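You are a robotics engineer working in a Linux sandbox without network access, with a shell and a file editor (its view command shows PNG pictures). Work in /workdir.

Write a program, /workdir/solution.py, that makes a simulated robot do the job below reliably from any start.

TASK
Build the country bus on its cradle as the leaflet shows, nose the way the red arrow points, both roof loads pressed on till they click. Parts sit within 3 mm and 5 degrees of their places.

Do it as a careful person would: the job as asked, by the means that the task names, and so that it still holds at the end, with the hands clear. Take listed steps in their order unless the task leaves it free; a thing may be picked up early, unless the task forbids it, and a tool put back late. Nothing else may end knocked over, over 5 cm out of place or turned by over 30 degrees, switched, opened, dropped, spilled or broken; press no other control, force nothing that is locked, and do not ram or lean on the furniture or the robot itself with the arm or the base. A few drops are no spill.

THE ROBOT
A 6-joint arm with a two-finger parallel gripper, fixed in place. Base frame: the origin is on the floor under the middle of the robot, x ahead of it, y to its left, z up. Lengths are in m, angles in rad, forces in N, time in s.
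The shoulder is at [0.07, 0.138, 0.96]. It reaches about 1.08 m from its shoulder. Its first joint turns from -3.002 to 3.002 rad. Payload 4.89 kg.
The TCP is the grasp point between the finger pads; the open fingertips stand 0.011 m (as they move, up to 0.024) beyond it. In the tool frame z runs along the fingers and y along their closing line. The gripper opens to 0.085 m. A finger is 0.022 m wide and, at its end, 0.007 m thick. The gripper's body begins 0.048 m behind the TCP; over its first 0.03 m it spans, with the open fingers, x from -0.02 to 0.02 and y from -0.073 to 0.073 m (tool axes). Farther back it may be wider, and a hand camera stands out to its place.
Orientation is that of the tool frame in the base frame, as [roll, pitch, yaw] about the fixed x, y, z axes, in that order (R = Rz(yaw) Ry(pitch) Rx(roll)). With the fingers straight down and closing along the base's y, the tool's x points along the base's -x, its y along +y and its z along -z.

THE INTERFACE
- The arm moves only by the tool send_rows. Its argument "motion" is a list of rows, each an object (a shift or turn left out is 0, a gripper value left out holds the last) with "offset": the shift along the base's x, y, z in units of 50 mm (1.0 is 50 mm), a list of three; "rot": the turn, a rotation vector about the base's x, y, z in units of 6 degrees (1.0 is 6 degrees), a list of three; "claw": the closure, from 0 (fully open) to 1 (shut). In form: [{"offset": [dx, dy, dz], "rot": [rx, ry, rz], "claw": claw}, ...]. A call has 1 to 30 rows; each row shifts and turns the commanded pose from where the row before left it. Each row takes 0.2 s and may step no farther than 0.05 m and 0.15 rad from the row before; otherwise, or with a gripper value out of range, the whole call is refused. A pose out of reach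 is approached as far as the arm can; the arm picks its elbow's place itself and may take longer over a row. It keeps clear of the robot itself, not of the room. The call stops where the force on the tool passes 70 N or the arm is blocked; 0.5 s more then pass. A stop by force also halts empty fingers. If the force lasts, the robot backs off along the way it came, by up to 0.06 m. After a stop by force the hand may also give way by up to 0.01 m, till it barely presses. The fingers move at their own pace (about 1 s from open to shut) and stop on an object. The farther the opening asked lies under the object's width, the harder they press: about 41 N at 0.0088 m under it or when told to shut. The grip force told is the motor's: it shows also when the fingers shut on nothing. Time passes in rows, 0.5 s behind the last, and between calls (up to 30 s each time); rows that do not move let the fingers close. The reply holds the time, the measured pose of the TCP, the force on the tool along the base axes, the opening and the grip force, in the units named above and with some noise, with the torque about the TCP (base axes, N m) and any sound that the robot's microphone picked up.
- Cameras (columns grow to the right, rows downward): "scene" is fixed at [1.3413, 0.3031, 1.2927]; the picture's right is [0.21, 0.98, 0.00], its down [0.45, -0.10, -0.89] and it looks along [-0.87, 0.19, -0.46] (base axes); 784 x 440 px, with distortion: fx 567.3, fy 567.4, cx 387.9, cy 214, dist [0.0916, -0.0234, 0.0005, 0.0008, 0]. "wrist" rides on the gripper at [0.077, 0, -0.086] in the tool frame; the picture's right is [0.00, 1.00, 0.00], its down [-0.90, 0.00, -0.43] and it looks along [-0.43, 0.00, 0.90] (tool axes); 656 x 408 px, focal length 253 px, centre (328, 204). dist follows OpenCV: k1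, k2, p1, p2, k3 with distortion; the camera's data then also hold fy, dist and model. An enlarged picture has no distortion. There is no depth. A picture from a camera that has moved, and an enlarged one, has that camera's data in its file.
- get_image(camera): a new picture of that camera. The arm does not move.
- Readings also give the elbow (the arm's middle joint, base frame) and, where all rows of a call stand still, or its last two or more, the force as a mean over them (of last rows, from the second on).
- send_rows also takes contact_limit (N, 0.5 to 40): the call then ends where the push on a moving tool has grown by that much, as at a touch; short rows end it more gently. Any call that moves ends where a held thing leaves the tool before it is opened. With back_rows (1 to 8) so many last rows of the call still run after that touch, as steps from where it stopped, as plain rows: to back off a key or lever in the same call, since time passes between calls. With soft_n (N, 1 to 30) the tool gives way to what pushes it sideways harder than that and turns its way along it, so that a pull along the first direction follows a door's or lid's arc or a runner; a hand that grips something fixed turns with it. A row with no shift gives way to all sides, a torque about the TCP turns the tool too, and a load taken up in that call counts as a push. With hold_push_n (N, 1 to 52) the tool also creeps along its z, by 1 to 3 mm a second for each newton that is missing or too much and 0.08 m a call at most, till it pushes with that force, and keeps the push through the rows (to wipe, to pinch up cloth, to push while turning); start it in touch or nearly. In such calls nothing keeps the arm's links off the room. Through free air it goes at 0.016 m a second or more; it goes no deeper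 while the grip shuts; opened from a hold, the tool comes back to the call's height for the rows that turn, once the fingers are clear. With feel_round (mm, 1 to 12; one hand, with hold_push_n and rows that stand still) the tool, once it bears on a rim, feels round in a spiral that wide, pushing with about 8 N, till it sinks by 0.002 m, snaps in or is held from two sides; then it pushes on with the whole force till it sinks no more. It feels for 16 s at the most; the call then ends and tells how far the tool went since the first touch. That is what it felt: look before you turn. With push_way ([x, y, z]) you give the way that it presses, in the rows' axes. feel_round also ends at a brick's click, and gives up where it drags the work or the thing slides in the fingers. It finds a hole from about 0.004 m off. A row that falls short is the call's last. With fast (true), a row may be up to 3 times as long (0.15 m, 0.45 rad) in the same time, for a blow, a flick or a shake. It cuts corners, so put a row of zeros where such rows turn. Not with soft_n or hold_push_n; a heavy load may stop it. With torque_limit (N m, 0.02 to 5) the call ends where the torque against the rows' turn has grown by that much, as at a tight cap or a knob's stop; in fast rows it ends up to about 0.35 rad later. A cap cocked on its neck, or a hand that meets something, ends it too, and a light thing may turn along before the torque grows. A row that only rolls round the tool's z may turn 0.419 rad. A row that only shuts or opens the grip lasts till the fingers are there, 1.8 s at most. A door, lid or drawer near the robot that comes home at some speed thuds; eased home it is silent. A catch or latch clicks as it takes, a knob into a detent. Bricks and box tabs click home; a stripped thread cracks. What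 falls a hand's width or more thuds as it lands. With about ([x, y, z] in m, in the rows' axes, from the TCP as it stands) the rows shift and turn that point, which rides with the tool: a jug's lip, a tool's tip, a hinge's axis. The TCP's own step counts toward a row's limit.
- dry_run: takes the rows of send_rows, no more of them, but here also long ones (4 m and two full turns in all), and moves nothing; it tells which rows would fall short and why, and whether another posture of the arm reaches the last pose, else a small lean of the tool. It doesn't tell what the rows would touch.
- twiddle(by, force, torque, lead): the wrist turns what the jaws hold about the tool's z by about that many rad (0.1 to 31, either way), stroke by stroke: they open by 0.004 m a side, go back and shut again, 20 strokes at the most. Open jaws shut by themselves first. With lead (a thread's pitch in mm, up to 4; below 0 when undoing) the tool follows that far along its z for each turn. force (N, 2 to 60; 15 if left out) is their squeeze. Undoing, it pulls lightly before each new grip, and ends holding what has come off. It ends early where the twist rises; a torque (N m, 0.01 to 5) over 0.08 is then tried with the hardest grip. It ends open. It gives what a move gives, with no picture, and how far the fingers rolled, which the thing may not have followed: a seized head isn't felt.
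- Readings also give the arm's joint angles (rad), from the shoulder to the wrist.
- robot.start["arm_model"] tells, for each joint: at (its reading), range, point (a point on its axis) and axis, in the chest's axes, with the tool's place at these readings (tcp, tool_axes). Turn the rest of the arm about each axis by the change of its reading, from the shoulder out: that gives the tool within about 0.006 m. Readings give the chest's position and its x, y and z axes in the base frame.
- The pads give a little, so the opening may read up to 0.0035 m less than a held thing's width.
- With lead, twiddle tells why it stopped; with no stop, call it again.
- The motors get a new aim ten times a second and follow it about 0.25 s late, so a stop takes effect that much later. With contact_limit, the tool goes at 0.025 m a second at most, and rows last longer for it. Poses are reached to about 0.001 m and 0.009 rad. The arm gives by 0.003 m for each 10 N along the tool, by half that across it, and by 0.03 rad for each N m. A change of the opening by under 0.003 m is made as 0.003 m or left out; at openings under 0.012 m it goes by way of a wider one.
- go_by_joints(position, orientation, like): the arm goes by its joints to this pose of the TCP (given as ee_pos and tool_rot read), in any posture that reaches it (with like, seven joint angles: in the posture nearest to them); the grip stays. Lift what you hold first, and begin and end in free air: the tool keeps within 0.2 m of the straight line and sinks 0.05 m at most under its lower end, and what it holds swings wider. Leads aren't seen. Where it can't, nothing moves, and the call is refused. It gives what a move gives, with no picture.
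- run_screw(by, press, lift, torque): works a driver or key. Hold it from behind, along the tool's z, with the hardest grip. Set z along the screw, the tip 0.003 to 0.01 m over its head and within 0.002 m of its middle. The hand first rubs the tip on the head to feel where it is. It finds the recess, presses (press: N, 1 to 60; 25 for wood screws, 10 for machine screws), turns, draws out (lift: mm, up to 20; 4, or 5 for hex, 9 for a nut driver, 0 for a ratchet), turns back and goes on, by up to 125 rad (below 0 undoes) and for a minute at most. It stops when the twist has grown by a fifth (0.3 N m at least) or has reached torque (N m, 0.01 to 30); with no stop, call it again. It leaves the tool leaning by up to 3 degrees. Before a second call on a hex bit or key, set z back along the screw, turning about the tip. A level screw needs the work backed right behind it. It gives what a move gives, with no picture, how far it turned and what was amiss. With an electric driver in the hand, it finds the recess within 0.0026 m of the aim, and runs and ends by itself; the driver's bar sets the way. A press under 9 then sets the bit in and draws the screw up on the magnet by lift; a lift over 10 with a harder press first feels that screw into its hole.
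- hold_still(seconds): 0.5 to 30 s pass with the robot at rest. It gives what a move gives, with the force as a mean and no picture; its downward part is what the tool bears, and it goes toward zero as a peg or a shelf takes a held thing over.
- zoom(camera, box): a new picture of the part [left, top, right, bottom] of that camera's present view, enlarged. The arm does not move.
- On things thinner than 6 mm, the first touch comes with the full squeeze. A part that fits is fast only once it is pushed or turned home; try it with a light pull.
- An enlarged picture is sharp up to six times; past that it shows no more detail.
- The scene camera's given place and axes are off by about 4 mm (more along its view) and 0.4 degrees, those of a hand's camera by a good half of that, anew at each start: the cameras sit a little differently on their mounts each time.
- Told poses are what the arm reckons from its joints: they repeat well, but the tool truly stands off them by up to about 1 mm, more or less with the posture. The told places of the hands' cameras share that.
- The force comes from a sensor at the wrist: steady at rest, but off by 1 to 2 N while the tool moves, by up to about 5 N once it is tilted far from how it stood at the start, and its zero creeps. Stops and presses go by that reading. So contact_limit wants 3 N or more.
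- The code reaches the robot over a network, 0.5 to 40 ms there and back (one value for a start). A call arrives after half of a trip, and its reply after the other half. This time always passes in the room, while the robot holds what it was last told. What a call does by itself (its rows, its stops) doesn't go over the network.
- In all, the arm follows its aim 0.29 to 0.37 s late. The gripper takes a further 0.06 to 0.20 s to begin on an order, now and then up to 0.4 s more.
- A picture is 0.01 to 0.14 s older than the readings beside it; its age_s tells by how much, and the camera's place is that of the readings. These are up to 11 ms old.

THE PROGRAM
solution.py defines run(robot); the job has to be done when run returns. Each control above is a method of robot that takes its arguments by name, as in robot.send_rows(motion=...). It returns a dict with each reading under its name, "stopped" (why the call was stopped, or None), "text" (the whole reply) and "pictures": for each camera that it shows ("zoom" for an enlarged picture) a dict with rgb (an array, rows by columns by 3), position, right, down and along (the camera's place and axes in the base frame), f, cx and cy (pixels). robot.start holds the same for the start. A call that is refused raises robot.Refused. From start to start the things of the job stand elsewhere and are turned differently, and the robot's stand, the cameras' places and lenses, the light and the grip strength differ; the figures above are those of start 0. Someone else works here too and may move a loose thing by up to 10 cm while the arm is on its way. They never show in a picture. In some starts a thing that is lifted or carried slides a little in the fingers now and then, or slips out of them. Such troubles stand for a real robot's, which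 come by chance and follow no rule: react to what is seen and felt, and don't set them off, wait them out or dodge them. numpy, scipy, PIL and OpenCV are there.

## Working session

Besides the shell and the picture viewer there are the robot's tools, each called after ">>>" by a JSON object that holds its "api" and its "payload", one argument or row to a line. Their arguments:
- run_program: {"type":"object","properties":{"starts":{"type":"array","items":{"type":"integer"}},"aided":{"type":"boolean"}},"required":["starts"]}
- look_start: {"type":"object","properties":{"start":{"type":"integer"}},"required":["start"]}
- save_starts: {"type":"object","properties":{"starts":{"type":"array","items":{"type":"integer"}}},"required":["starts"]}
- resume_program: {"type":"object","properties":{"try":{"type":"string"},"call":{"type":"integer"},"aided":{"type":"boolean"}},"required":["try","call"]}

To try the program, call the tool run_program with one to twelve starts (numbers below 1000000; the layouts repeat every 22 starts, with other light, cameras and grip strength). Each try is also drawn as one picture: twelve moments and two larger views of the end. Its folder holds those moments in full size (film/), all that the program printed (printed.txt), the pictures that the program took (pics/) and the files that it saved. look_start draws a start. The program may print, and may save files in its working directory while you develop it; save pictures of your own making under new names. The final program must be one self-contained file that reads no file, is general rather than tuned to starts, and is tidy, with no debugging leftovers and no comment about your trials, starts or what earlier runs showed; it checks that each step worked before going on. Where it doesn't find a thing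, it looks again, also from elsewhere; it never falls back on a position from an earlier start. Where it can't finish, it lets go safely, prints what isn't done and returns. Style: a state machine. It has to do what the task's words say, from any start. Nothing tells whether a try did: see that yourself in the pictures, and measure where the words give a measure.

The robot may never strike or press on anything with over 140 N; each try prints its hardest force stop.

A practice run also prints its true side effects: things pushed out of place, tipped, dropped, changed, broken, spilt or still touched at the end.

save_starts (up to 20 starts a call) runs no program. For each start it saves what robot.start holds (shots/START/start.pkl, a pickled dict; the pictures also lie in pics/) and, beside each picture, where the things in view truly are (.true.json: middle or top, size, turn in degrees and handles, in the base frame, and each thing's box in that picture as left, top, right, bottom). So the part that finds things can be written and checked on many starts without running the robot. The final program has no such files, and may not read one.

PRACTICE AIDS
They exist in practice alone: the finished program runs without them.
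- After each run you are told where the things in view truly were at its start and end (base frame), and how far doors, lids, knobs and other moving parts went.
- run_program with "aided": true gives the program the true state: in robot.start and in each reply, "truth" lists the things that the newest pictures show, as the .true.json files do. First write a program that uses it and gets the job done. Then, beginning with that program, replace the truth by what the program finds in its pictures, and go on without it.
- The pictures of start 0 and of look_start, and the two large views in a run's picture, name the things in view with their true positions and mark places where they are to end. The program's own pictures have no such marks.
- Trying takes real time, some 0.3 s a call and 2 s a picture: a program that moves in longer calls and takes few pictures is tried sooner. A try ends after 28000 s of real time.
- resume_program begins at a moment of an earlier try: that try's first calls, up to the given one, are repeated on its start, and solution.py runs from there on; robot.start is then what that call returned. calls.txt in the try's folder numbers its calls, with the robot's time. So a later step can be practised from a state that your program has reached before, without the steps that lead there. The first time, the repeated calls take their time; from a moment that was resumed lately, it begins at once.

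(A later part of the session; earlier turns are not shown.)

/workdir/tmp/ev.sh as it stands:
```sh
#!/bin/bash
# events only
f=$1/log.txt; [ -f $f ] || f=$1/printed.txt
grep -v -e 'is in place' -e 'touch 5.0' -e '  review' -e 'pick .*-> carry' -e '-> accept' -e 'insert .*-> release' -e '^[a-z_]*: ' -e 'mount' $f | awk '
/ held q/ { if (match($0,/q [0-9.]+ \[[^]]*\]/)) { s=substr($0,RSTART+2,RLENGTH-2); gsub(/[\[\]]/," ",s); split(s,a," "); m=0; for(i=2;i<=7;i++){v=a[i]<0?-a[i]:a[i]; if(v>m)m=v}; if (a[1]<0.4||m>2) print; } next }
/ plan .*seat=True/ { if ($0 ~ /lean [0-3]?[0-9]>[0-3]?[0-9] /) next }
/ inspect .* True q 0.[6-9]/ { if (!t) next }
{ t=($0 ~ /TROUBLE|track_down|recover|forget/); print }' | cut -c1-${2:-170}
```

View /workdir/tmp/a.png

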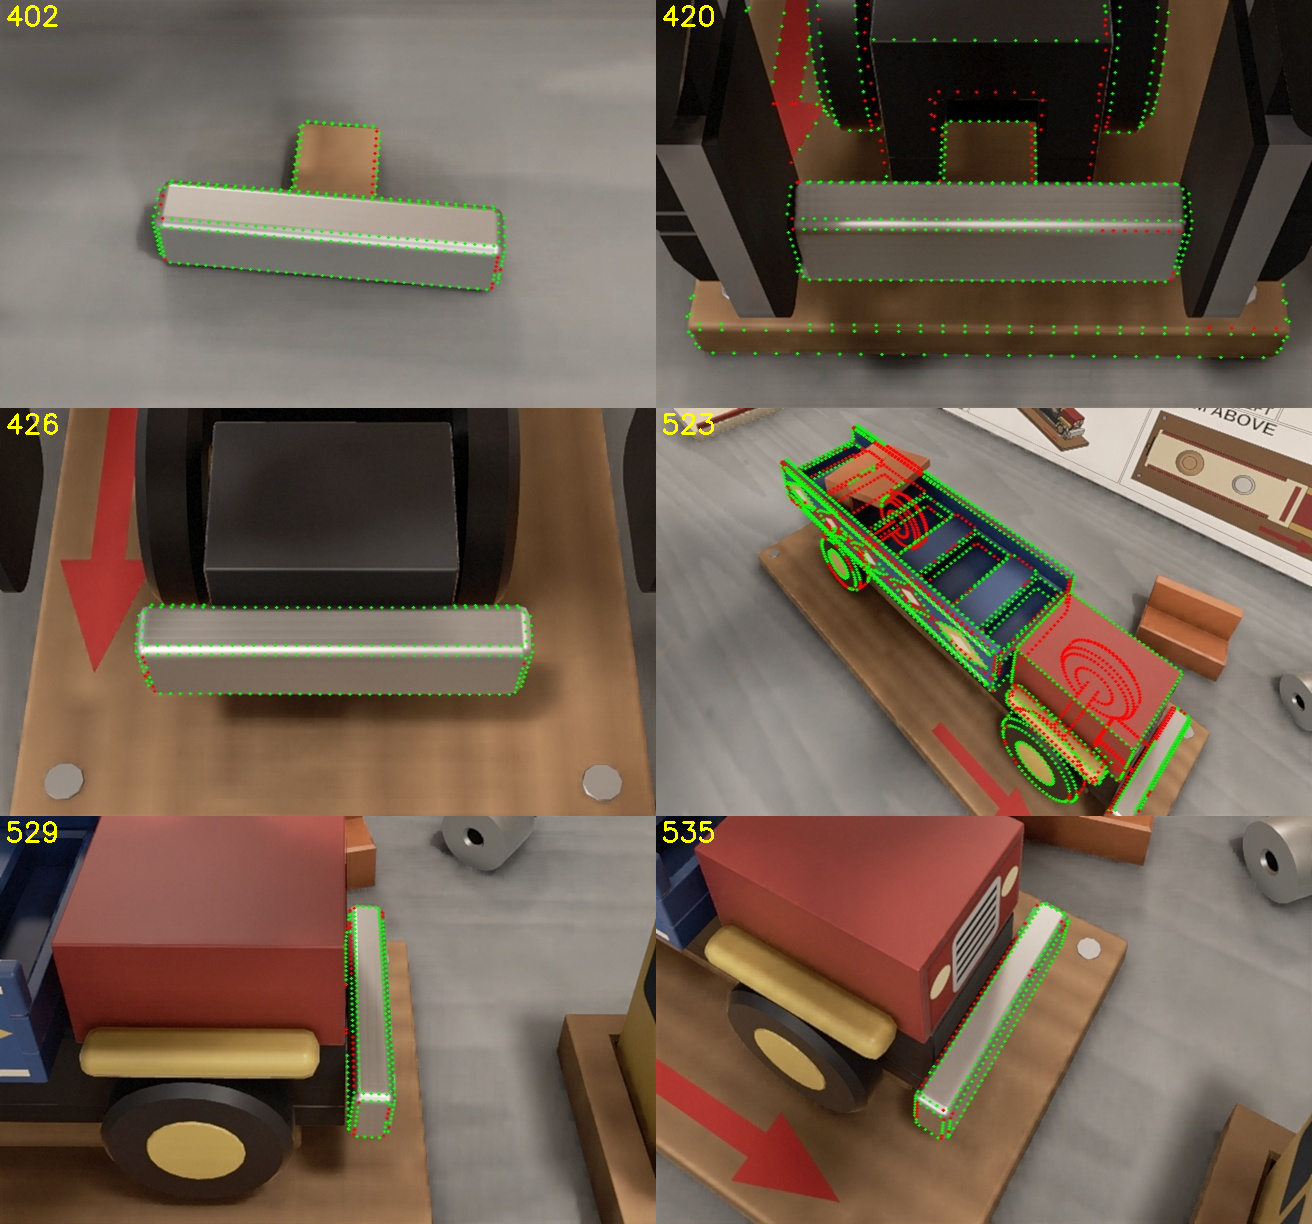

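```bash
cd /workdir && for r in runs/014_start{1,19}/printed.txt runs/015_start10{0,1}/log.txt; do awk '/plan bumper/{p=1} p&&/held q|verify bumper/{print} /verify bumper/{exit}' $r | cut -c14-110 | tail -3; done; tmp/ev.sh runs/015_start102 140 | tail -n +3 | grep -v -e 'stop: inj' -e 'recover .*-> find' -e '> review' -e 'review .*-> find' -e 'release .*-> find' | awk '{k=$0; gsub(/[-0-9.\[\]# ]/,"",k); c[k]++; if (c[k]<=3) print}' | head -80
```

```text
   held q 0.66 [ 0.75  0.06 -0.71 -0.    2.3   0.02] slip [ 0.58 -0.17 -0.2 ] cpu 0.4
   held q 0.69 [ 0.55 -0.01 -0.82 -0.01  1.87  0.  ] slip [ 0.44 -0.   -0.31] cpu 0.4
 verify bumper -> accept cpu 0.2 [ 0.63 -0.47 -1.72 -0.21  3.13 -0.72] q 0.71
   held q 0.68 [ 0.39 -0.41  0.11  0.03  2.   -0.04] slip [ 0.48  0.37 -0.04] cpu 0.4
   held q 0.72 [ 0.27 -0.4   0.4  -0.06  1.12  0.02] slip [ 0.64  0.3  -0.09] cpu 0.4
 verify bumper -> accept cpu 0.2 [ 0.7   0.11 -1.34  0.38  1.23  0.35] q 0.45
   held q 0.59 [ 0.29 -0.13  0.27  0.07  0.97 -0.19] slip [-0.12 -0.24 -0.18] cpu 0.4
   held q 0.62 [ 0.6  -0.18  0.16 -0.15  1.47 -0.06] slip [-0.19 -0.31 -0.28] cpu 0.4
 verify bumper -> accept cpu 0.2 [-0.64 -0.77 -1.84 -0.66  1.   -0.07] q 0.54
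   held q 0.62 [ 0.86  0.19 -0.52 -0.    1.26  0.21] slip [ 0.4  -0.26 -0.22] cpu 0.4
   held q 0.63 [ 0.79  0.23 -0.18  0.05  0.96  0.31] slip [ 0.34 -0.3  -0.22] cpu 0.4
 verify bumper -> accept cpu 0.2 [-0.58  0.67 -2.08 -0.05  0.55  0.01] q 0.31
[ 127.9 #119] carry TROUBLE the arm stopped: injected: the held thing left the tool
[ 127.9 #119]   forget chassis [294.28 574.97 813.95]
[ 146.0 #134]   inspect chassis False q 0.50 [268.06 473.22 756.89] up [-0.   -0.01 -1.  ] cpu 3.3
[ 161.5 #142]   track_down chassis False lacks False cpu 14.7
[ 184.7 #157]   inspect chassis True q 0.54 [302.34 569.3  772.38] up [-0.12 -0.04  0.99] cpu 2.0
[ 226.4 #185] carry TROUBLE the arm stopped: injected: the held thing left the tool
[ 226.4 #185]   forget wheel set [210.8  673.49 839.48]
[ 233.9 #196]   inspect wheel set True q 0.67 [206.84 721.81 777.8 ] up [0. 1. 0.] cpu 0.3
[ 233.9 #196]   track_down wheel set False lacks False cpu 1.1
[ 250.5 #208] plan wheel set -> pick cpu 1.7 w40 c2.1+0.9+2.2 lean 40>50 open 54 seat=True
[ 304.4 #237] carry TROUBLE the arm stopped: injected: the held thing left the tool
[ 304.4 #237]   forget wheel set [ 78.65 629.4  850.39]
[ 312.3 #248]   track_down wheel set False lacks False cpu 1.2
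[ 319.5 #254]   inspect wheel set True q 0.71 [ 61.93 626.73 765.77] up [ 0.97 -0.24 -0.01] cpu 0.8
[ 375.8 #284]   forget bumper [128.25 609.18 837.35]
[ 380.0 #289]   track_down bumper False lacks False cpu 0.6
[ 481.2 #352]   forget body [247.93 674.06 863.91]
[ 490.2 #358]   track_down body False lacks False cpu 1.8
[ 510.7 #373]   inspect bumper True q 0.47 [390.87 674.   781.71] up [-0.08 -0.02  1.  ] cpu 4.5
[ 524.3 #379]   inspect bumper True q 0.42 [390.87 673.72 782.07] up [-0.08 -0.01  1.  ] cpu 4.6
[ 533.0 #382]   forget sack [324.92 788.85 755.47]
[ 533.0 #382] pick bumper -> find cpu 0.2 
[ 536.3 #385]   track_down sack False lacks False cpu 0.4
[ 545.3 #391]   inspect bumper True q 0.40 [390.96 673.86 781.69] up [-0.08 -0.    1.  ] cpu 4.4
[ 561.6 #400]   held q 0.45 [-0.02 -0.31  0.19 -0.13  2.69 -0.02] slip [ 0.05  0.24 -0.1 ] cpu 0.5
[ 566.0 #403]   held q 0.34 [ 0.01 -0.32  0.22 -0.11  2.3  -0.04] slip [ 0.18  0.15 -0.07] cpu 0.8
[ 568.1 #406]   held q 0.33 [-0.08 -0.13  0.22 -0.1   1.82 -0.13] slip [0.04 0.37 0.  ] cpu 0.7
[ 574.0 #411]    stop: row 4: touch 10.0 F [ 0.4  0.7 -0.8] w 0.0559 
[ 575.4 #412] insert TROUBLE the bumper does not go in
[ 577.1 #413] recover bumper -> carry cpu 0.0 
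[ 593.4 #428] verify bumper -> find cpu 0.2 [ 1.59  0.4  -2.   -0.66  1.98  0.13] q 0.52
[ 638.5 #460]    stop: row 4: touch 10.0 F [ 0.9  0.5 -0.4] w 0.0559 
[ 639.9 #461] insert TROUBLE the bumper does not go in
[ 641.5 #462] recover bumper -> carry cpu 0.0 
[ 776.0 #551]   forget bench [309.56 741.13 872.06]
[ 780.5 #555]   track_down bench False lacks False cpu 0.4
[ 794.8 #567] plan bench -> pick cpu 1.9 w46 c0.3+0.0+0.0 lean 0>0 open 60 seat=False
[ 821.1 #585] plan bench -> pick cpu 0.8 w46 c0.8+1.5+1.6 lean 40>50 open 60 seat=False
[ 870.6 #620] verify bench -> find cpu 0.3 [ 0.62 -1.22  2.65  1.44 -0.6  -0.44] q 0.67
[ 902.0 #643]    stop: row 5: touch 10.0 F [-0.7  0.6  0.9] w 0.006 
[ 904.0 #644] insert TROUBLE the bench does not go in
[ 905.6 #645] recover bench -> carry cpu 0.0 
[ 918.5 #657] insert TROUBLE the bench does not go in
[ 920.1 #658] recover bench -> carry cpu 0.0 
[ 935.0 #673] insert TROUBLE the bench does not go in
[ 936.7 #674] recover bench -> divert cpu 0.0 
[ 936.7 #674] divert bench -> carry cpu 0.4 
[ 944.4 #681] align TROUBLE the bench was held up on its way down
[ 946.0 #682] recover bench -> divert cpu 0.0 
[ 946.0 #682] divert bench -> carry cpu 0.4 
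[ 955.7 #692] recover bench -> lower cpu 0.0 
[ 959.0 #694] lower bench -> release cpu 0.1 
[1007.0 #726] verify bench -> find cpu 0.3 [ 0.44  2.02  1.12 -1.16 -0.49  0.15] q 0.78
[1038.7 #757] recover bench -> carry cpu 0.0 
[1061.9 #777] recover bench -> divert cpu 0.0 
[1061.9 #777] divert bench -> carry cpu 0.4 
[1067.6 #781] align TROUBLE the bench was held up on its way down
[1073.2 #786] align TROUBLE the bench was held up on its way down
[1074.8 #787] recover bench -> lower cpu 0.0 
[1078.0 #789] lower bench -> release cpu 0.0 
[1115.7 #812]   inspect bumper False q 0.49 [391.78 674.96 782.25] up [-0.09  0.01  1.  ] cpu 3.8
[1115.7 #812]   forget bumper [391.78 674.96 782.25]
[1115.7 #812] find bumper -> find cpu 3.8 
[1129.3 #824]   inspect bumper False q 0.38 [462.2  856.35 746.01] up [0. 0. 1.] cpu 2.1
[1139.2 #830]   inspect bumper False q 0.32 [346.62 856.3  746.05] up [0. 0. 1.] cpu 2.1
[1145.2 #835]   track_down bumper False lacks False cpu 9.2
[1156.2 #841]   forget bumper [478.73 863.13 755.  ]
[1156.2 #841] find bumper -> find cpu 11.2 
[1195.3 #871]   track_down bumper False lacks False cpu 11.8
[1203.5 #877] plan bumper -> make_room cpu 6.4 
[1213.8 #880] make_room bumper -> pick cpu 4.1 
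[1249.3 #901] find bumper -> find cpu 2.2 
[1269.6 #919] inspect TROUBLE there is no clear place to look from
[1333.9 #955]   track_down bumper False lacks True cpu 25.9
[1431.3 #1015]   track_down bumper True lacks False cpu 29.0
[1450.2 #1033] inspect TROUBLE there is no clear place to look from
[1583.1 #1117] plan bumper -> pick cpu 6.3 w14 c2.3+0.3+0.7 lean 16>35 open 28 seat=False tip
[1595.7 #1120] pick TROUBLE the bumper is not where it was
[1604.0 #1127] plan bumper -> pick cpu 5.7 w14 c2.6+1.1+0.1 lean 35>15 open 28 seat=False tip
[1619.1 #1131] pick TROUBLE the fingers met something on their way to the bumper
```

```bash
cd /workdir && awk '{n=$0; sub(/.*#/,"",n); n=n+0} n>=551 && n<=700' runs/015_start102/log.txt | grep -v -e review -e recover -e 'is in place' -e '^[a-z]' | cut -c9-125 | head -48;  ls runs/015_start102/ov | awk -F_ '$1>=551 && $1<=700' | cut -c2-8 | tr '\n' ' '
```

```text
#551]    stop: injected: the held thing left the tool None F [-0.5  0.4  0.2] w 0.0359 
#551] carry TROUBLE the arm stopped: injected: the held thing left the tool
#551]   forget bench [309.56 741.13 872.06]
#555]   track_down bench False lacks False cpu 0.4
#567]   inspect bench True q 0.78 [365.43 775.09 750.  ] up [ 1.    0.   -0.01] cpu 0.5
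#567] plan bench -> pick cpu 1.9 w46 c0.3+0.0+0.0 lean 0>0 open 60 seat=False
#573] pick bench -> carry cpu 0.1 opening 46.0 of 46.0
#576]   held q 0.82 [-0.85 -0.73  0.75 -0.05 -0.25 -0.04] slip [ 0.24  0.03 -0.16] cpu 0.3
#579]   held q 0.79 [-1.21 -0.63  0.78 -0.11 -1.13 -0.07] slip [ 0.27  0.   -0.25] cpu 0.3
#580]    stop: row 4: touch 5.0 F [-0.8  0.1  0.5] w 0.046 
#580] insert bench -> release cpu 0.0 [ 1.03  0.06 -0.02  0.2  -0.31  0.07]
#582] release bench -> find cpu 0.0 
#585]   inspect bench True q 0.79 [286.11 487.24 750.12] up [ 1.   -0.   -0.01] cpu 0.4
#585] plan bench -> pick cpu 0.8 w46 c0.8+1.5+1.6 lean 40>50 open 60 seat=False
#591] pick bench -> carry cpu 0.1 opening 46.0 of 46.0
#594]   held q 0.76 [-0.56 -0.01  0.24 -0.02  0.42  0.11] slip [ 0.14 -0.05 -0.2 ] cpu 0.4
#597]   held q 0.71 [-0.65  0.02 -0.11  0.02  0.37  0.13] slip [ 0.15 -0.   -0.19] cpu 0.4
#598]    stop: row 5: touch 5.0 F [-0.7  0.4  0.9] w 0.046 
#598] insert bench -> release cpu 0.0 [ 0.17 -0.37  0.5  -0.11  0.2   0.33]
#600] release bench -> find cpu 0.0 
#603]   inspect bench True q 0.75 [285.89 487.63 760.22] up [-0.01  0.    1.  ] cpu 0.4
#603] plan bench -> pick cpu 0.0 w6 c0.2+0.0+0.0 lean 0>0 open 20 seat=True
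#609] pick bench -> carry cpu 0.1 opening 6.0 of 5.6
#612]   held q 0.74 [ 0.46 -0.11 -0.25  0.03  0.25 -0.34] slip [ 0.04  0.01 -0.06] cpu 0.5
#615]   held q 0.70 [ 0.56 -0.3  -0.78 -0.09  0.35 -0.46] slip [ 0.1   0.01 -0.01] cpu 0.5
#616]    stop: row 12: touch 5.0 F [-0.6  0.4  1. ] w 0.006 
#616] insert bench -> release cpu 0.0 [-0.06  0.6   0.89  0.36  0.15 -0.02]
#620] verify bench -> find cpu 0.3 [ 0.62 -1.22  2.65  1.44 -0.6  -0.44] q 0.67
#623]   inspect bench True q 0.69 [206.94 674.32 826.29] up [0.01 0.   1.  ] cpu 1.3
#623] find bench -> accept cpu 1.3 
#626]   inspect bench True q 0.75 [461.34 536.73 760.18] up [-0. -0.  1.] cpu 0.4
#626] plan bench -> pick cpu 0.1 w6 c0.2+0.0+0.0 lean 0>0 open 20 seat=True
#632] pick bench -> carry cpu 0.1 opening 6.0 of 5.6
#635]   held q 0.69 [ 0.29 -0.04 -0.5  -0.01  0.13 -0.07] slip [ 0.07  0.15 -0.12] cpu 0.5
#638]   held q 0.59 [ 0.96 -0.17 -2.32 -0.26 -0.2  -0.23] slip [ 0.11  0.12 -0.02] cpu 0.5
#641]   held q 0.44 [ 1.27  0.04 -2.64 -0.43  0.41 -0.32] slip [ 0.15  0.14 -0.08] cpu 0.6
#642]    stop: row 12: touch 5.0 F [-0.9  1.   0.9] w 0.006 
#643]    stop: row 5: touch 10.0 F [-0.7  0.6  0.9] w 0.006 
#644] insert TROUBLE the bench does not go in
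#648]   held q 0.74 [ 1.35  0.1  -2.7  -0.53  0.62 -0.44] slip [ 0.    0.01 -0.05] cpu 0.6
#651]   held q 0.70 [ 1.61  0.03 -3.49 -0.7   0.49 -0.53] slip [ 0.06  0.11 -0.11] cpu 0.6
#654]   held q 0.73 [ 2.01  0.15 -3.89 -0.85  0.5  -0.53] slip [ 0.07  0.21 -0.14] cpu 0.6
#655]    stop: row 11: touch 5.0 F [-1.2  0.4  0.7] w 0.006 
#656]    stop: row 4: touch 10.0 F [-0.8  0.6  0.6] w 0.006 
#657] insert TROUBLE the bench does not go in
#661]   held q 0.73 [ 1.71  0.18 -4.01 -0.95  0.48 -0.59] slip [ 0.11  0.04 -0.17] cpu 0.6
#664]   held q 0.58 [ 1.31  0.09 -3.89 -0.9  -0.75 -0.52] slip [ 0.11 -0.   -0.16] cpu 0.5
#667]   held q 0.66 [ 1.24  0.09 -2.95 -0.83 -0.45 -0.56] slip [ 0.13  0.   -0.01] cpu 0.6
564_rev 567_ins 576_hel 579_hel 585_ins 594_hel 597_hel 603_ins 612_hel 615_hel 620_ver 623_ins 626_ins 635_hel 638_hel 641_hel 648_hel 651_hel 654_hel 661_hel 664_hel 667_hel 670_hel 677_hel 680_hel 685_hel 688_hel 
```

```bash
cd /workdir; ls; wc -l src/*.py
```

```text
__pycache__
build.sh
dev.py
pics
runs
shots
solution.py
src
start0
tmp
   318 src/10_geometry.py
   193 src/20_models.py
    39 src/25_hand.py
   264 src/30_vision.py
   256 src/35_finder.py
    28 src/37_stereo.py
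   166 src/40_arm.py
   320 src/50_planner.py
   122 src/60_world.py
   254 src/70_eyes.py
   428 src/80_job.py
  2388 total
```

```bash
cd /workdir; cat src/80_job.py
```

```text
# ---------------------------------------------------------------- the leaflet

@dataclass
class Step:
    """A part's seat in its support's frame (mm), and the way out of it to where the part is free (mm)."""
    kind: Kind
    support: Kind
    at: tuple
    standoff: np.ndarray
    clicks: bool = False
    clicked: bool = False
    body: Body = None
    tries: int = 0


def leaflet():
    return [Step(CHASSIS, CRADLE, (0, 0, 26), 9 * Z),
            Step(WHEEL_SET, CHASSIS, (-68, 0, 10), 44 * Z),
            Step(WHEEL_SET, CHASSIS, (85, 0, 10), 44 * Z),
            Step(BUMPER, CHASSIS, (115, 0, 11.7), 21 * X),
            Step(BONNET, CHASSIS, (87.4, 0, 30.8), 10 * Z),
            Step(BODY, CHASSIS, (-31, 0, 30.8), 10 * Z),
            Step(BENCH, BODY, (-42, 0, 9.4), 24 * Z),
            Step(BENCH, BODY, (0, 0, 9.4), 24 * Z),
            Step(BENCH, BODY, (42, 0, 9.4), 24 * Z),
            Step(TAIL_BOARD, BODY, (-79, 0, 9.4), 24 * Z),
            Step(WINDSCREEN, BODY, (79, 0, 9.4), 24 * Z),
            Step(SPARE_WHEEL, TAIL_BOARD, (-12, 0, 28.1), -21 * X),
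            Step(ROOF, BODY, (0, 0, 72), 9 * Z),
            Step(SACK, ROOF, (-40, 0, 11.5), 13 * Z, clicks=True),
            Step(CHURN, ROOF, (30, 0, 11.5), 13 * Z, clicks=True)]


# ---------------------------------------------------------------- the job

MOST_TRIES, MOST_TROUBLES = 20, 80
SQUEEZE, PLAY, TOUCH = 10 * MM, 0.5 * MM, 5.0


@dataclass
class Hold:
    """What is in the fingers and where it is to go."""
    in_hand: np.ndarray
    width: float
    goal: Stance
    target: np.ndarray
    to_seat: bool
    fumbles: int = 0

    def tool(self, shift=np.zeros(3)):
        """The tool's pose that has the part at its target, or that far off it."""
        return shifted(self.target, shift) @ inverse(self.in_hand)


class Job:
    """The state machine. Each state is a method that does one thing, checks it and returns the next state.

        locate > survey > find > plan > pick > carry > align > insert > release > (press) > verify > find ...
        ... find > review > finish

    A part that can't go to its seat in one grip is carried to the table, and find takes it up again.
    One that can't be gripped where it lies is freed by make_room or drag. Any trouble leads to recover.
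    """

    def __init__(self, robot):
        self.robot, self.arm, self.steps = robot, Arm(robot), leaflet()
        self.world = self.eyes = self.step = self.body = self.leg = self.hold = None
        self.troubles, self.failures, self.shaken = [], [], False

    def run(self):
        state = self.locate
        while state:
            try:
                state = state()
            except (Trouble, self.robot.Refused) as trouble:
                print(f"{state.__name__}: {trouble}")
                self.troubles.append(state)
                state = self.recover if len(self.troubles) < MOST_TROUBLES else self.finish

    # -------- what the states share

    def undone(self):
        return [step for step in self.steps if step.body is None or step.body not in self.world.built]

    def support(self, step):
        return next(body for body in self.world.bodies if body.kind is step.support)

    def seat(self, step):
        """The pose in which the leaflet has the step's part."""
        below = next((other for other in self.steps if other.kind is step.support), None)
        return (self.seat(below) if below else self.world.cradle.T) @ pose(np.array(step.at) * MM)

    def standoff(self, step):
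        return self.world.cradle.T[:3, :3] @ step.standoff * MM

    def seated(self, step, T):
        distance, angle = apart(step.kind, T, self.seat(step))
        return distance < 2.4 * MM and angle < 4 * DEG

    def holds(self):
        return self.hold is not None and self.arm.opening > max(self.hold.width - 0.7 * SQUEEZE, 1.5 * MM)

    def check_hold(self):
        if not self.holds():
            raise Trouble(f"the {self.body.kind.name} has left the fingers")

    def poise_fingertips(self):
        """Brings the closed fingertips over the body's top; returns the tool's pose in which they touch it."""
        arm, cloud = self.arm, self.body.cloud()
        crest = cloud[cloud[:, 2] > cloud[:, 2].max() - 0.5 * MM]
        tool = fingertips_on(self.world.obstacles(self.body), arm.T, crest.mean(0))
        arm.go(transit(self.world.obstacles(), arm.T, shifted(tool, 15 * MM * Z), arm.opening), opening=0.0)
        arm.set_opening(0.0)
        return tool

    def stops(self, grips, on_edge=False):
        """Stances on free parts of the table, where the body can be left and taken anew."""
        kind, world, stops = self.body.kind, self.world, []
        for rank, spot in enumerate(world.free_spots(self.body, 2 if on_edge else 3)):
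            obstacles = world.obstacles(self.body).near(np.r_[spot, 0])
            for T in resting_poses(kind, spot, world.table, 30 * DEG):
                rest = Stance(grips, T, obstacles, 5 * MM * Z, 0.2 * rank + kind.wobble(T))
                stops.append(rest)
                for brink, fall in brinks(kind, T) if on_edge else ():
                    cost = rest.cost + kind.wobble(T) + 1.5 + fall / (15 * MM)
                    stops.append(Stance(grips, brink, obstacles, 5 * MM * Z, cost, rest))
        return [stop for stop in stops if np.isfinite(stop.best.min())]

    # -------- getting to know the table

    def locate(self):
        """Finds the cradle, which gives the table's height and the middle of the work."""
        self.world = World(self.arm.chain)
        self.eyes = Eyes(self.arm, self.world)
        self.world.cradle = self.eyes.locate_cradle()
        if self.world.cradle is None:
            print("The cradle is nowhere to be seen.")
            return self.finish
        self.world.add(self.world.cradle)
        self.eyes.calibrate(0.46)
        return self.survey

    def survey(self):
        """Maps the table from high up; after that the arm may come down among the things."""
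        self.eyes.survey()
        self.world.headroom = 0.0
        for kind in [RACK] + KIT:
            self.eyes.follow_hunches(kind)
        self.eyes.calibrate(0.24)
        self.world.built.append(self.world.cradle)
        return self.find

    # -------- one part

    def find(self):
        """Picks the leaflet's next step and takes a close look at a part for it."""
        world = self.world
        for kind in list(world.lost):
            self.eyes.track_down(kind, everywhere=False)
        if self.shaken or not self.undone():
            return self.review
        self.step = step = self.undone()[0]
        step.tries += 1
        if step.tries > MOST_TRIES:
            return self.finish
        if world.lacks(step.kind):
            self.eyes.track_down(step.kind, everywhere=True)
        loose = [body for body in world.loose() if body.kind is step.kind]
        if not loose:
            print(f"The {step.kind.name} is nowhere to be seen.")
            return self.finish
        self.body = min(loose, key=lambda body: norm(body.middle() - self.seat(step)[:3, 3]))
        if not self.eyes.inspect(self.body):
            world.forget(self.body)
        if world.lost:
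            return self.find
        if self.seated(step, self.body.T):
            return self.press if step.clicks and not step.clicked else self.accept
        return self.plan

    def plan(self):
        """Chooses a grip that serves all the way to the seat, or else the first leg of a way by the table."""
        body, seat, standoff = self.body, self.seat(self.step), self.standoff(self.step)
        grips, obstacles = Grips.of(body.kind), self.world.obstacles(body)
        off = body.middle() - apply(seat, body.model.centre)
        half_in = norm(np.cross(off, unit(standoff))) < 4 * MM and norm(off) < norm(standoff)
        lift = standoff - off if half_in else np.zeros(3)
        start = Stance(grips, body.T, obstacles.near(body.middle()), lift).shun(self.failures)
        goal = Stance(grips, seat, obstacles.near(seat[:3, 3]), standoff).shun(self.failures)
        cost, self.leg = best_route(grips, start, [], goal)
        for on_edge, bearable in ((False, REGRASP_COST + 2), (True, 3 * REGRASP_COST + 2)):
            if cost > bearable:
                cost, self.leg = best_route(grips, start, self.stops(grips, on_edge), goal)
        return self.pick if self.leg else self.make_room

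    def make_room(self):
        """Plans to move a loose part that hems in the wanted one to a free spot."""
        wanted, tree = self.body, cKDTree(self.body.cloud())
        gaps = {body: tree.query(body.cloud())[0].min() for body in self.world.loose() if body is not wanted}
        for self.body in sorted(gaps, key=gaps.get):
            if gaps[self.body] < 40 * MM and self.eyes.inspect(self.body):
                grips = Grips.of(self.body.kind)
                start = Stance(grips, self.body.T, self.world.obstacles(self.body).near(self.body.middle()))
                for stop in sorted(self.stops(grips), key=lambda s: s.cost + (s.best + start.best + grips.costs).min())[:8]:
                    self.leg = best_route(grips, start, [], stop)[1]
                    if self.leg:
                        return self.pick
        self.body = wanted
        return self.drag

    def drag(self):
        """Draws the part a little way into the open, with the closed fingertips on its top."""
        arm, body, obstacles = self.arm, self.body, self.world.obstacles(self.body)
        tool = self.poise_fingertips()
        shift = way_into_the_open(obstacles, tool, body.cloud(), 40 * MM)
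        if arm.feel(shifted(tool, -4 * MM * Z), TOUCH, 2.5 * MM):
            raise Trouble(f"the fingertips did not meet the {body.kind.name}")
        start = arm.T
        arm.follow([shifted(start, -1.5 * MM * Z), shifted(start, shift - 1.5 * MM * Z)], 5 * MM, contact_limit=4 * TOUCH)
        body.T = shifted(body.T, (arm.T - start)[:3, 3] * [1, 1, 0])
        arm.go([shifted(arm.T, 30 * MM * Z)], pace=0.012)
        return self.find

    def pick(self):
        """Goes over the part, makes sure that it still lies there, and grips it."""
        arm, world, body = self.arm, self.world, self.body
        start, grip, goal = self.leg
        (tool, opening), width, planned = start.tool(grip), start.grips.widths[grip], body.T
        over = hover(world.obstacles(), tool, way_out(tool), opening)
        arm.go(transit(world.obstacles(), arm.T, over, max(opening, arm.opening)), opening=opening)
        wide = arm.picture()
        picture = arm.enlarge(wide, body.cloud(), 12 * MM)
        now = Body(body.kind, planned)
        fit([picture], {now: ON_LEVEL}, others=world.others(body), reach=2 * MM)
        distance, angle = apart(body.kind, now.T, planned)
        if distance > 3 * MM or angle > 5 * DEG or quality([picture], now, world.others(body)) < 0.5 * body.quality:
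            raise Trouble(f"the {body.kind.name} is not where it was")
        self.eyes.recheck(wide, body)
        if world.lost:
            return self.find
        body.T, tool = now.T, now.T @ inverse(planned) @ tool
        if not arm.feel(tool, TOUCH) and norm(arm.T[:3, 3] - tool[:3, 3]) > 2 * MM:
            raise Trouble(f"the fingers met something on their way to the {body.kind.name}")
        arm.set_opening(width - SQUEEZE)
        if not max(width - 4 * MM, 2 * MM) < arm.opening < width + 2.5 * MM:
            arm.set_opening(opening)
            raise Trouble(f"the fingers did not close on the {body.kind.name}")
        in_hand = inverse(arm.T) @ body.T
        to_seat = body.kind is self.step.kind and self.seated(self.step, goal.T)
        self.step.clicked = False
        self.hold = Hold(in_hand, width, goal, goal.tool(grip)[0] @ in_hand, to_seat)
        arm.go([shifted(arm.T, start.standoff if start.standoff.any() else 12 * MM * Z)], pace=5 * MM)
        return self.carry

    def carry(self):
        """Takes the part to a pose just clear of its goal."""
        arm, hold, obstacles = self.arm, self.hold, self.world.obstacles(self.body)
        self.check_hold()
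        load, standoff = Solid(apply(hold.in_hand, self.body.model.corners), ""), hold.goal.standoff
        over = hover(obstacles, hold.tool(standoff + 6 * MM * unit(standoff)), Z, hold.width, load)
        arm.go(transit(obstacles, arm.T, over, hold.width, load), pace=0.03)
        return self.align

    def align(self):
        """Measures the part in the hand against its goal, and lines it up at the standoff."""
        arm, body, hold = self.arm, self.body, self.hold
        for _ in range(6):
            self.check_hold()
            body.T = arm.T @ hold.in_hand
            built = self.eyes.measure_held(body)
            if body.quality < DOUBTFUL:
                raise Trouble(f"the {body.kind.name} does not show in the fingers")
            hold.in_hand, hold.target = inverse(arm.T) @ body.T, body.kind.twin_near(hold.goal.T, body.T)
            support = self.support(self.step)
            if hold.to_seat and support in built:
                drift = (apply(built[support] @ inverse(support.T), hold.target[:3, 3]) - hold.target[:3, 3]) * [1, 1, 0]
                hold.target = shifted(hold.target, unit(drift) * max(0.0, norm(drift) - PLAY))
            if not arm.chain.reaches(hold.tool()) or hold.goal.obstacles.gap(hold.tool(), hold.width) < -MM:
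                return self.divert
            distance, angle = apart(body.kind, shifted(hold.target, hold.goal.standoff), body.T)
            if distance < MM and angle < 1.2 * DEG:
                return self.insert
            ready = hold.tool(hold.goal.standoff)
            above = shifted(ready, Z * max(0.0, arm.T[2, 3] - ready[2, 3]))
            aside = angle > 5 * DEG or norm((ready - arm.T)[:2, 3]) > 8 * MM
            if not arm.feel(above if aside else ready, TOUCH):
                raise Trouble(f"the {body.kind.name} was held up on its way down")
        raise Trouble(f"the {body.kind.name} can't be lined up")

    def insert(self):
        """Moves the part home by feel, and lets go only where it has come to its depth."""
        arm, body, hold = self.arm, self.body, self.hold
        out = unit(hold.goal.standoff)
        allowed = 4 * MM if self.step.clicks or not hold.to_seat else 1.2 * MM
        arm.clicked()
        for limit in (TOUCH, 2 * TOUCH):
            arm.feel(hold.tool(-out * (2 * MM if out[2] > 0.5 else 0.8 * MM)), limit, 2.5 * MM)
            body.T = arm.T @ hold.in_hand
            if not self.holds() or (body.T - hold.target)[:3, 3] @ out < allowed:
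                return self.release
        self.shaken = True
        arm.follow([hold.tool(hold.goal.standoff)], 5 * MM)
        raise Trouble(f"the {body.kind.name} does not go in")

    def release(self):
        """Opens the fingers as far as there is room and takes the hand clear."""
        arm, hold, obstacles = self.arm, self.hold, self.world.obstacles(self.body)
        openings = openings_for(hold.width)
        opening = next((o for o in openings if obstacles.gap(arm.T, o) > 0.5 * MM), openings[-1])
        self.hold, way = None, way_out(arm.T)
        arm.set_opening(opening)
        arm.go([hover(self.world.obstacles(), shifted(arm.T, 30 * MM * way), way, opening)], pace=0.012)
        if hold.goal.sequel is not hold.goal:
            self.body.T = hold.goal.sequel.T
        self.step.clicked = hold.to_seat and arm.clicked()
        return self.verify if hold.to_seat else self.find

    def verify(self):
        """Looks whether the part sits in its seat; one that doesn't is taken as loose again."""
        self.eyes.measure(self.body, leeway(1.5 * MM, 2 * DEG))
        if self.body.quality < DOUBTFUL or not self.seated(self.step, self.body.T):
            return self.find
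        return self.press if self.step.clicks and not self.step.clicked else self.accept

    def press(self):
        """Pushes a roof load down with the closed fingertips, harder each time, till it clicks."""
        arm, step, tool = self.arm, self.step, self.poise_fingertips()
        arm.clicked()
        for limit in (15, 28, 40):
            arm.feel(shifted(tool, -25 * MM * Z), limit, 2.5 * MM)
            step.clicked = arm.clicked()
            if step.clicked:
                break
        else:
            arm.send([{}] * 15, hold_push_n=52)
            step.clicked = arm.clicked()
        arm.go([shifted(tool, 30 * MM * Z)], pace=0.012)
        if not step.clicked:
            raise Trouble(f"the {self.body.kind.name} has not clicked")
        return self.verify

    def accept(self):
        """Counts the part as built."""
        self.step.body, self.body.T = self.body, self.seat(self.step)
        self.world.built.append(self.body)
        self.failures.clear()
        print(f"The {self.body.kind.name} is in place.")
        return self.find

    # -------- trouble, and the end

    def recover(self):
        """Gets the hand clear and goes on from what it holds."""
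        arm, hold = self.arm, self.hold
        if not self.world.built:
            return self.locate
        if self.holds():
            hold.fumbles += 1
            arm.follow([shifted(arm.T, 15 * MM * Z)], 5 * MM)
            return self.carry if hold.fumbles < 3 else self.divert if hold.fumbles < 6 else self.lower
        self.hold = None
        if hold is not None:
            self.body.T = arm.T @ hold.in_hand
            self.world.forget(self.body)
            self.shaken |= cKDTree(self.world.cradle.cloud()[:, :2]).query(self.body.middle()[:2])[0] < self.body.model.radius
        elif self.troubles[-1] == self.pick:
            start, grip, _ = self.leg
            self.failures.append(start.tool(grip)[0])
        arm.follow([shifted(arm.T, 40 * MM * way_out(arm.T))], 0.01)
        return self.find

    def divert(self):
        """Chooses a place on the table for a part that can't go to its goal as it is held."""
        hold = self.hold
        self.failures.append(hold.tool())
        stops = self.stops(Grips.as_held(self.body.kind, hold.in_hand, hold.width))
        stop = min(stops, key=lambda stop: stop.settle(0) + stop.cost, default=None)
        if stop is None or np.isinf(stop.best[0]):
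            return self.lower
        hold.goal, hold.target, hold.to_seat = stop, stop.tool(0)[0] @ hold.in_hand, False
        hold.fumbles += 1
        return self.carry if hold.fumbles < 8 else self.lower

    def lower(self):
        """As a last resort, lets the part down as it is held, over a free spot, till it touches."""
        arm, hold, world = self.arm, self.hold, self.world
        load = Solid(apply(hold.in_hand, self.body.model.corners), "")
        for spot in world.free_spots(self.body, 3):
            with contextlib.suppress(NoWay):
                low = pose(np.r_[spot, world.table], arm.T[:3, :3])
                over = hover(world.obstacles(self.body), low, Z, hold.width, load)
                arm.follow(transit(world.obstacles(self.body), arm.T, over, hold.width, load), 0.03)
                break
        arm.feel(shifted(arm.T, Z * (world.table - arm.T[2, 3])), TOUCH)
        self.body.T, hold.to_seat = arm.T @ hold.in_hand, False
        hold.goal = hold.goal.sequel
        return self.release

    def review(self):
        """Looks the bus over. A part that looks amiss is taken as loose again if a close look agrees."""
        world, steps, self.shaken = self.world, {step.body: step for step in self.steps}, False
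        for body, sight, colours in self.eyes.look_over_bus():
            step = steps[body]
            if sight.quality > LIKELY and self.seated(step, sight.T):
                continue
            found = self.eyes.inspect(body)
            if found and not self.seated(step, body.T):
                world.built.remove(body)
            elif not found and colours < 0.3:
                world.forget(body)
            else:
                body.T = self.seat(step)
        return self.find if self.undone() else self.finish

    def finish(self):
        """Lets go of anything that is still held, takes the hand clear and tells how the job stands."""
        with contextlib.suppress(Trouble, self.robot.Refused):
            if self.holds():
                self.lower()()
            self.arm.follow([shifted(self.arm.T, 60 * MM * Z)])
        undone = [step.kind.name for step in self.undone()]
        print("Not done: " + ", ".join(undone) if undone else "The bus is built.")


def run(robot):
    Job(robot).run()
```

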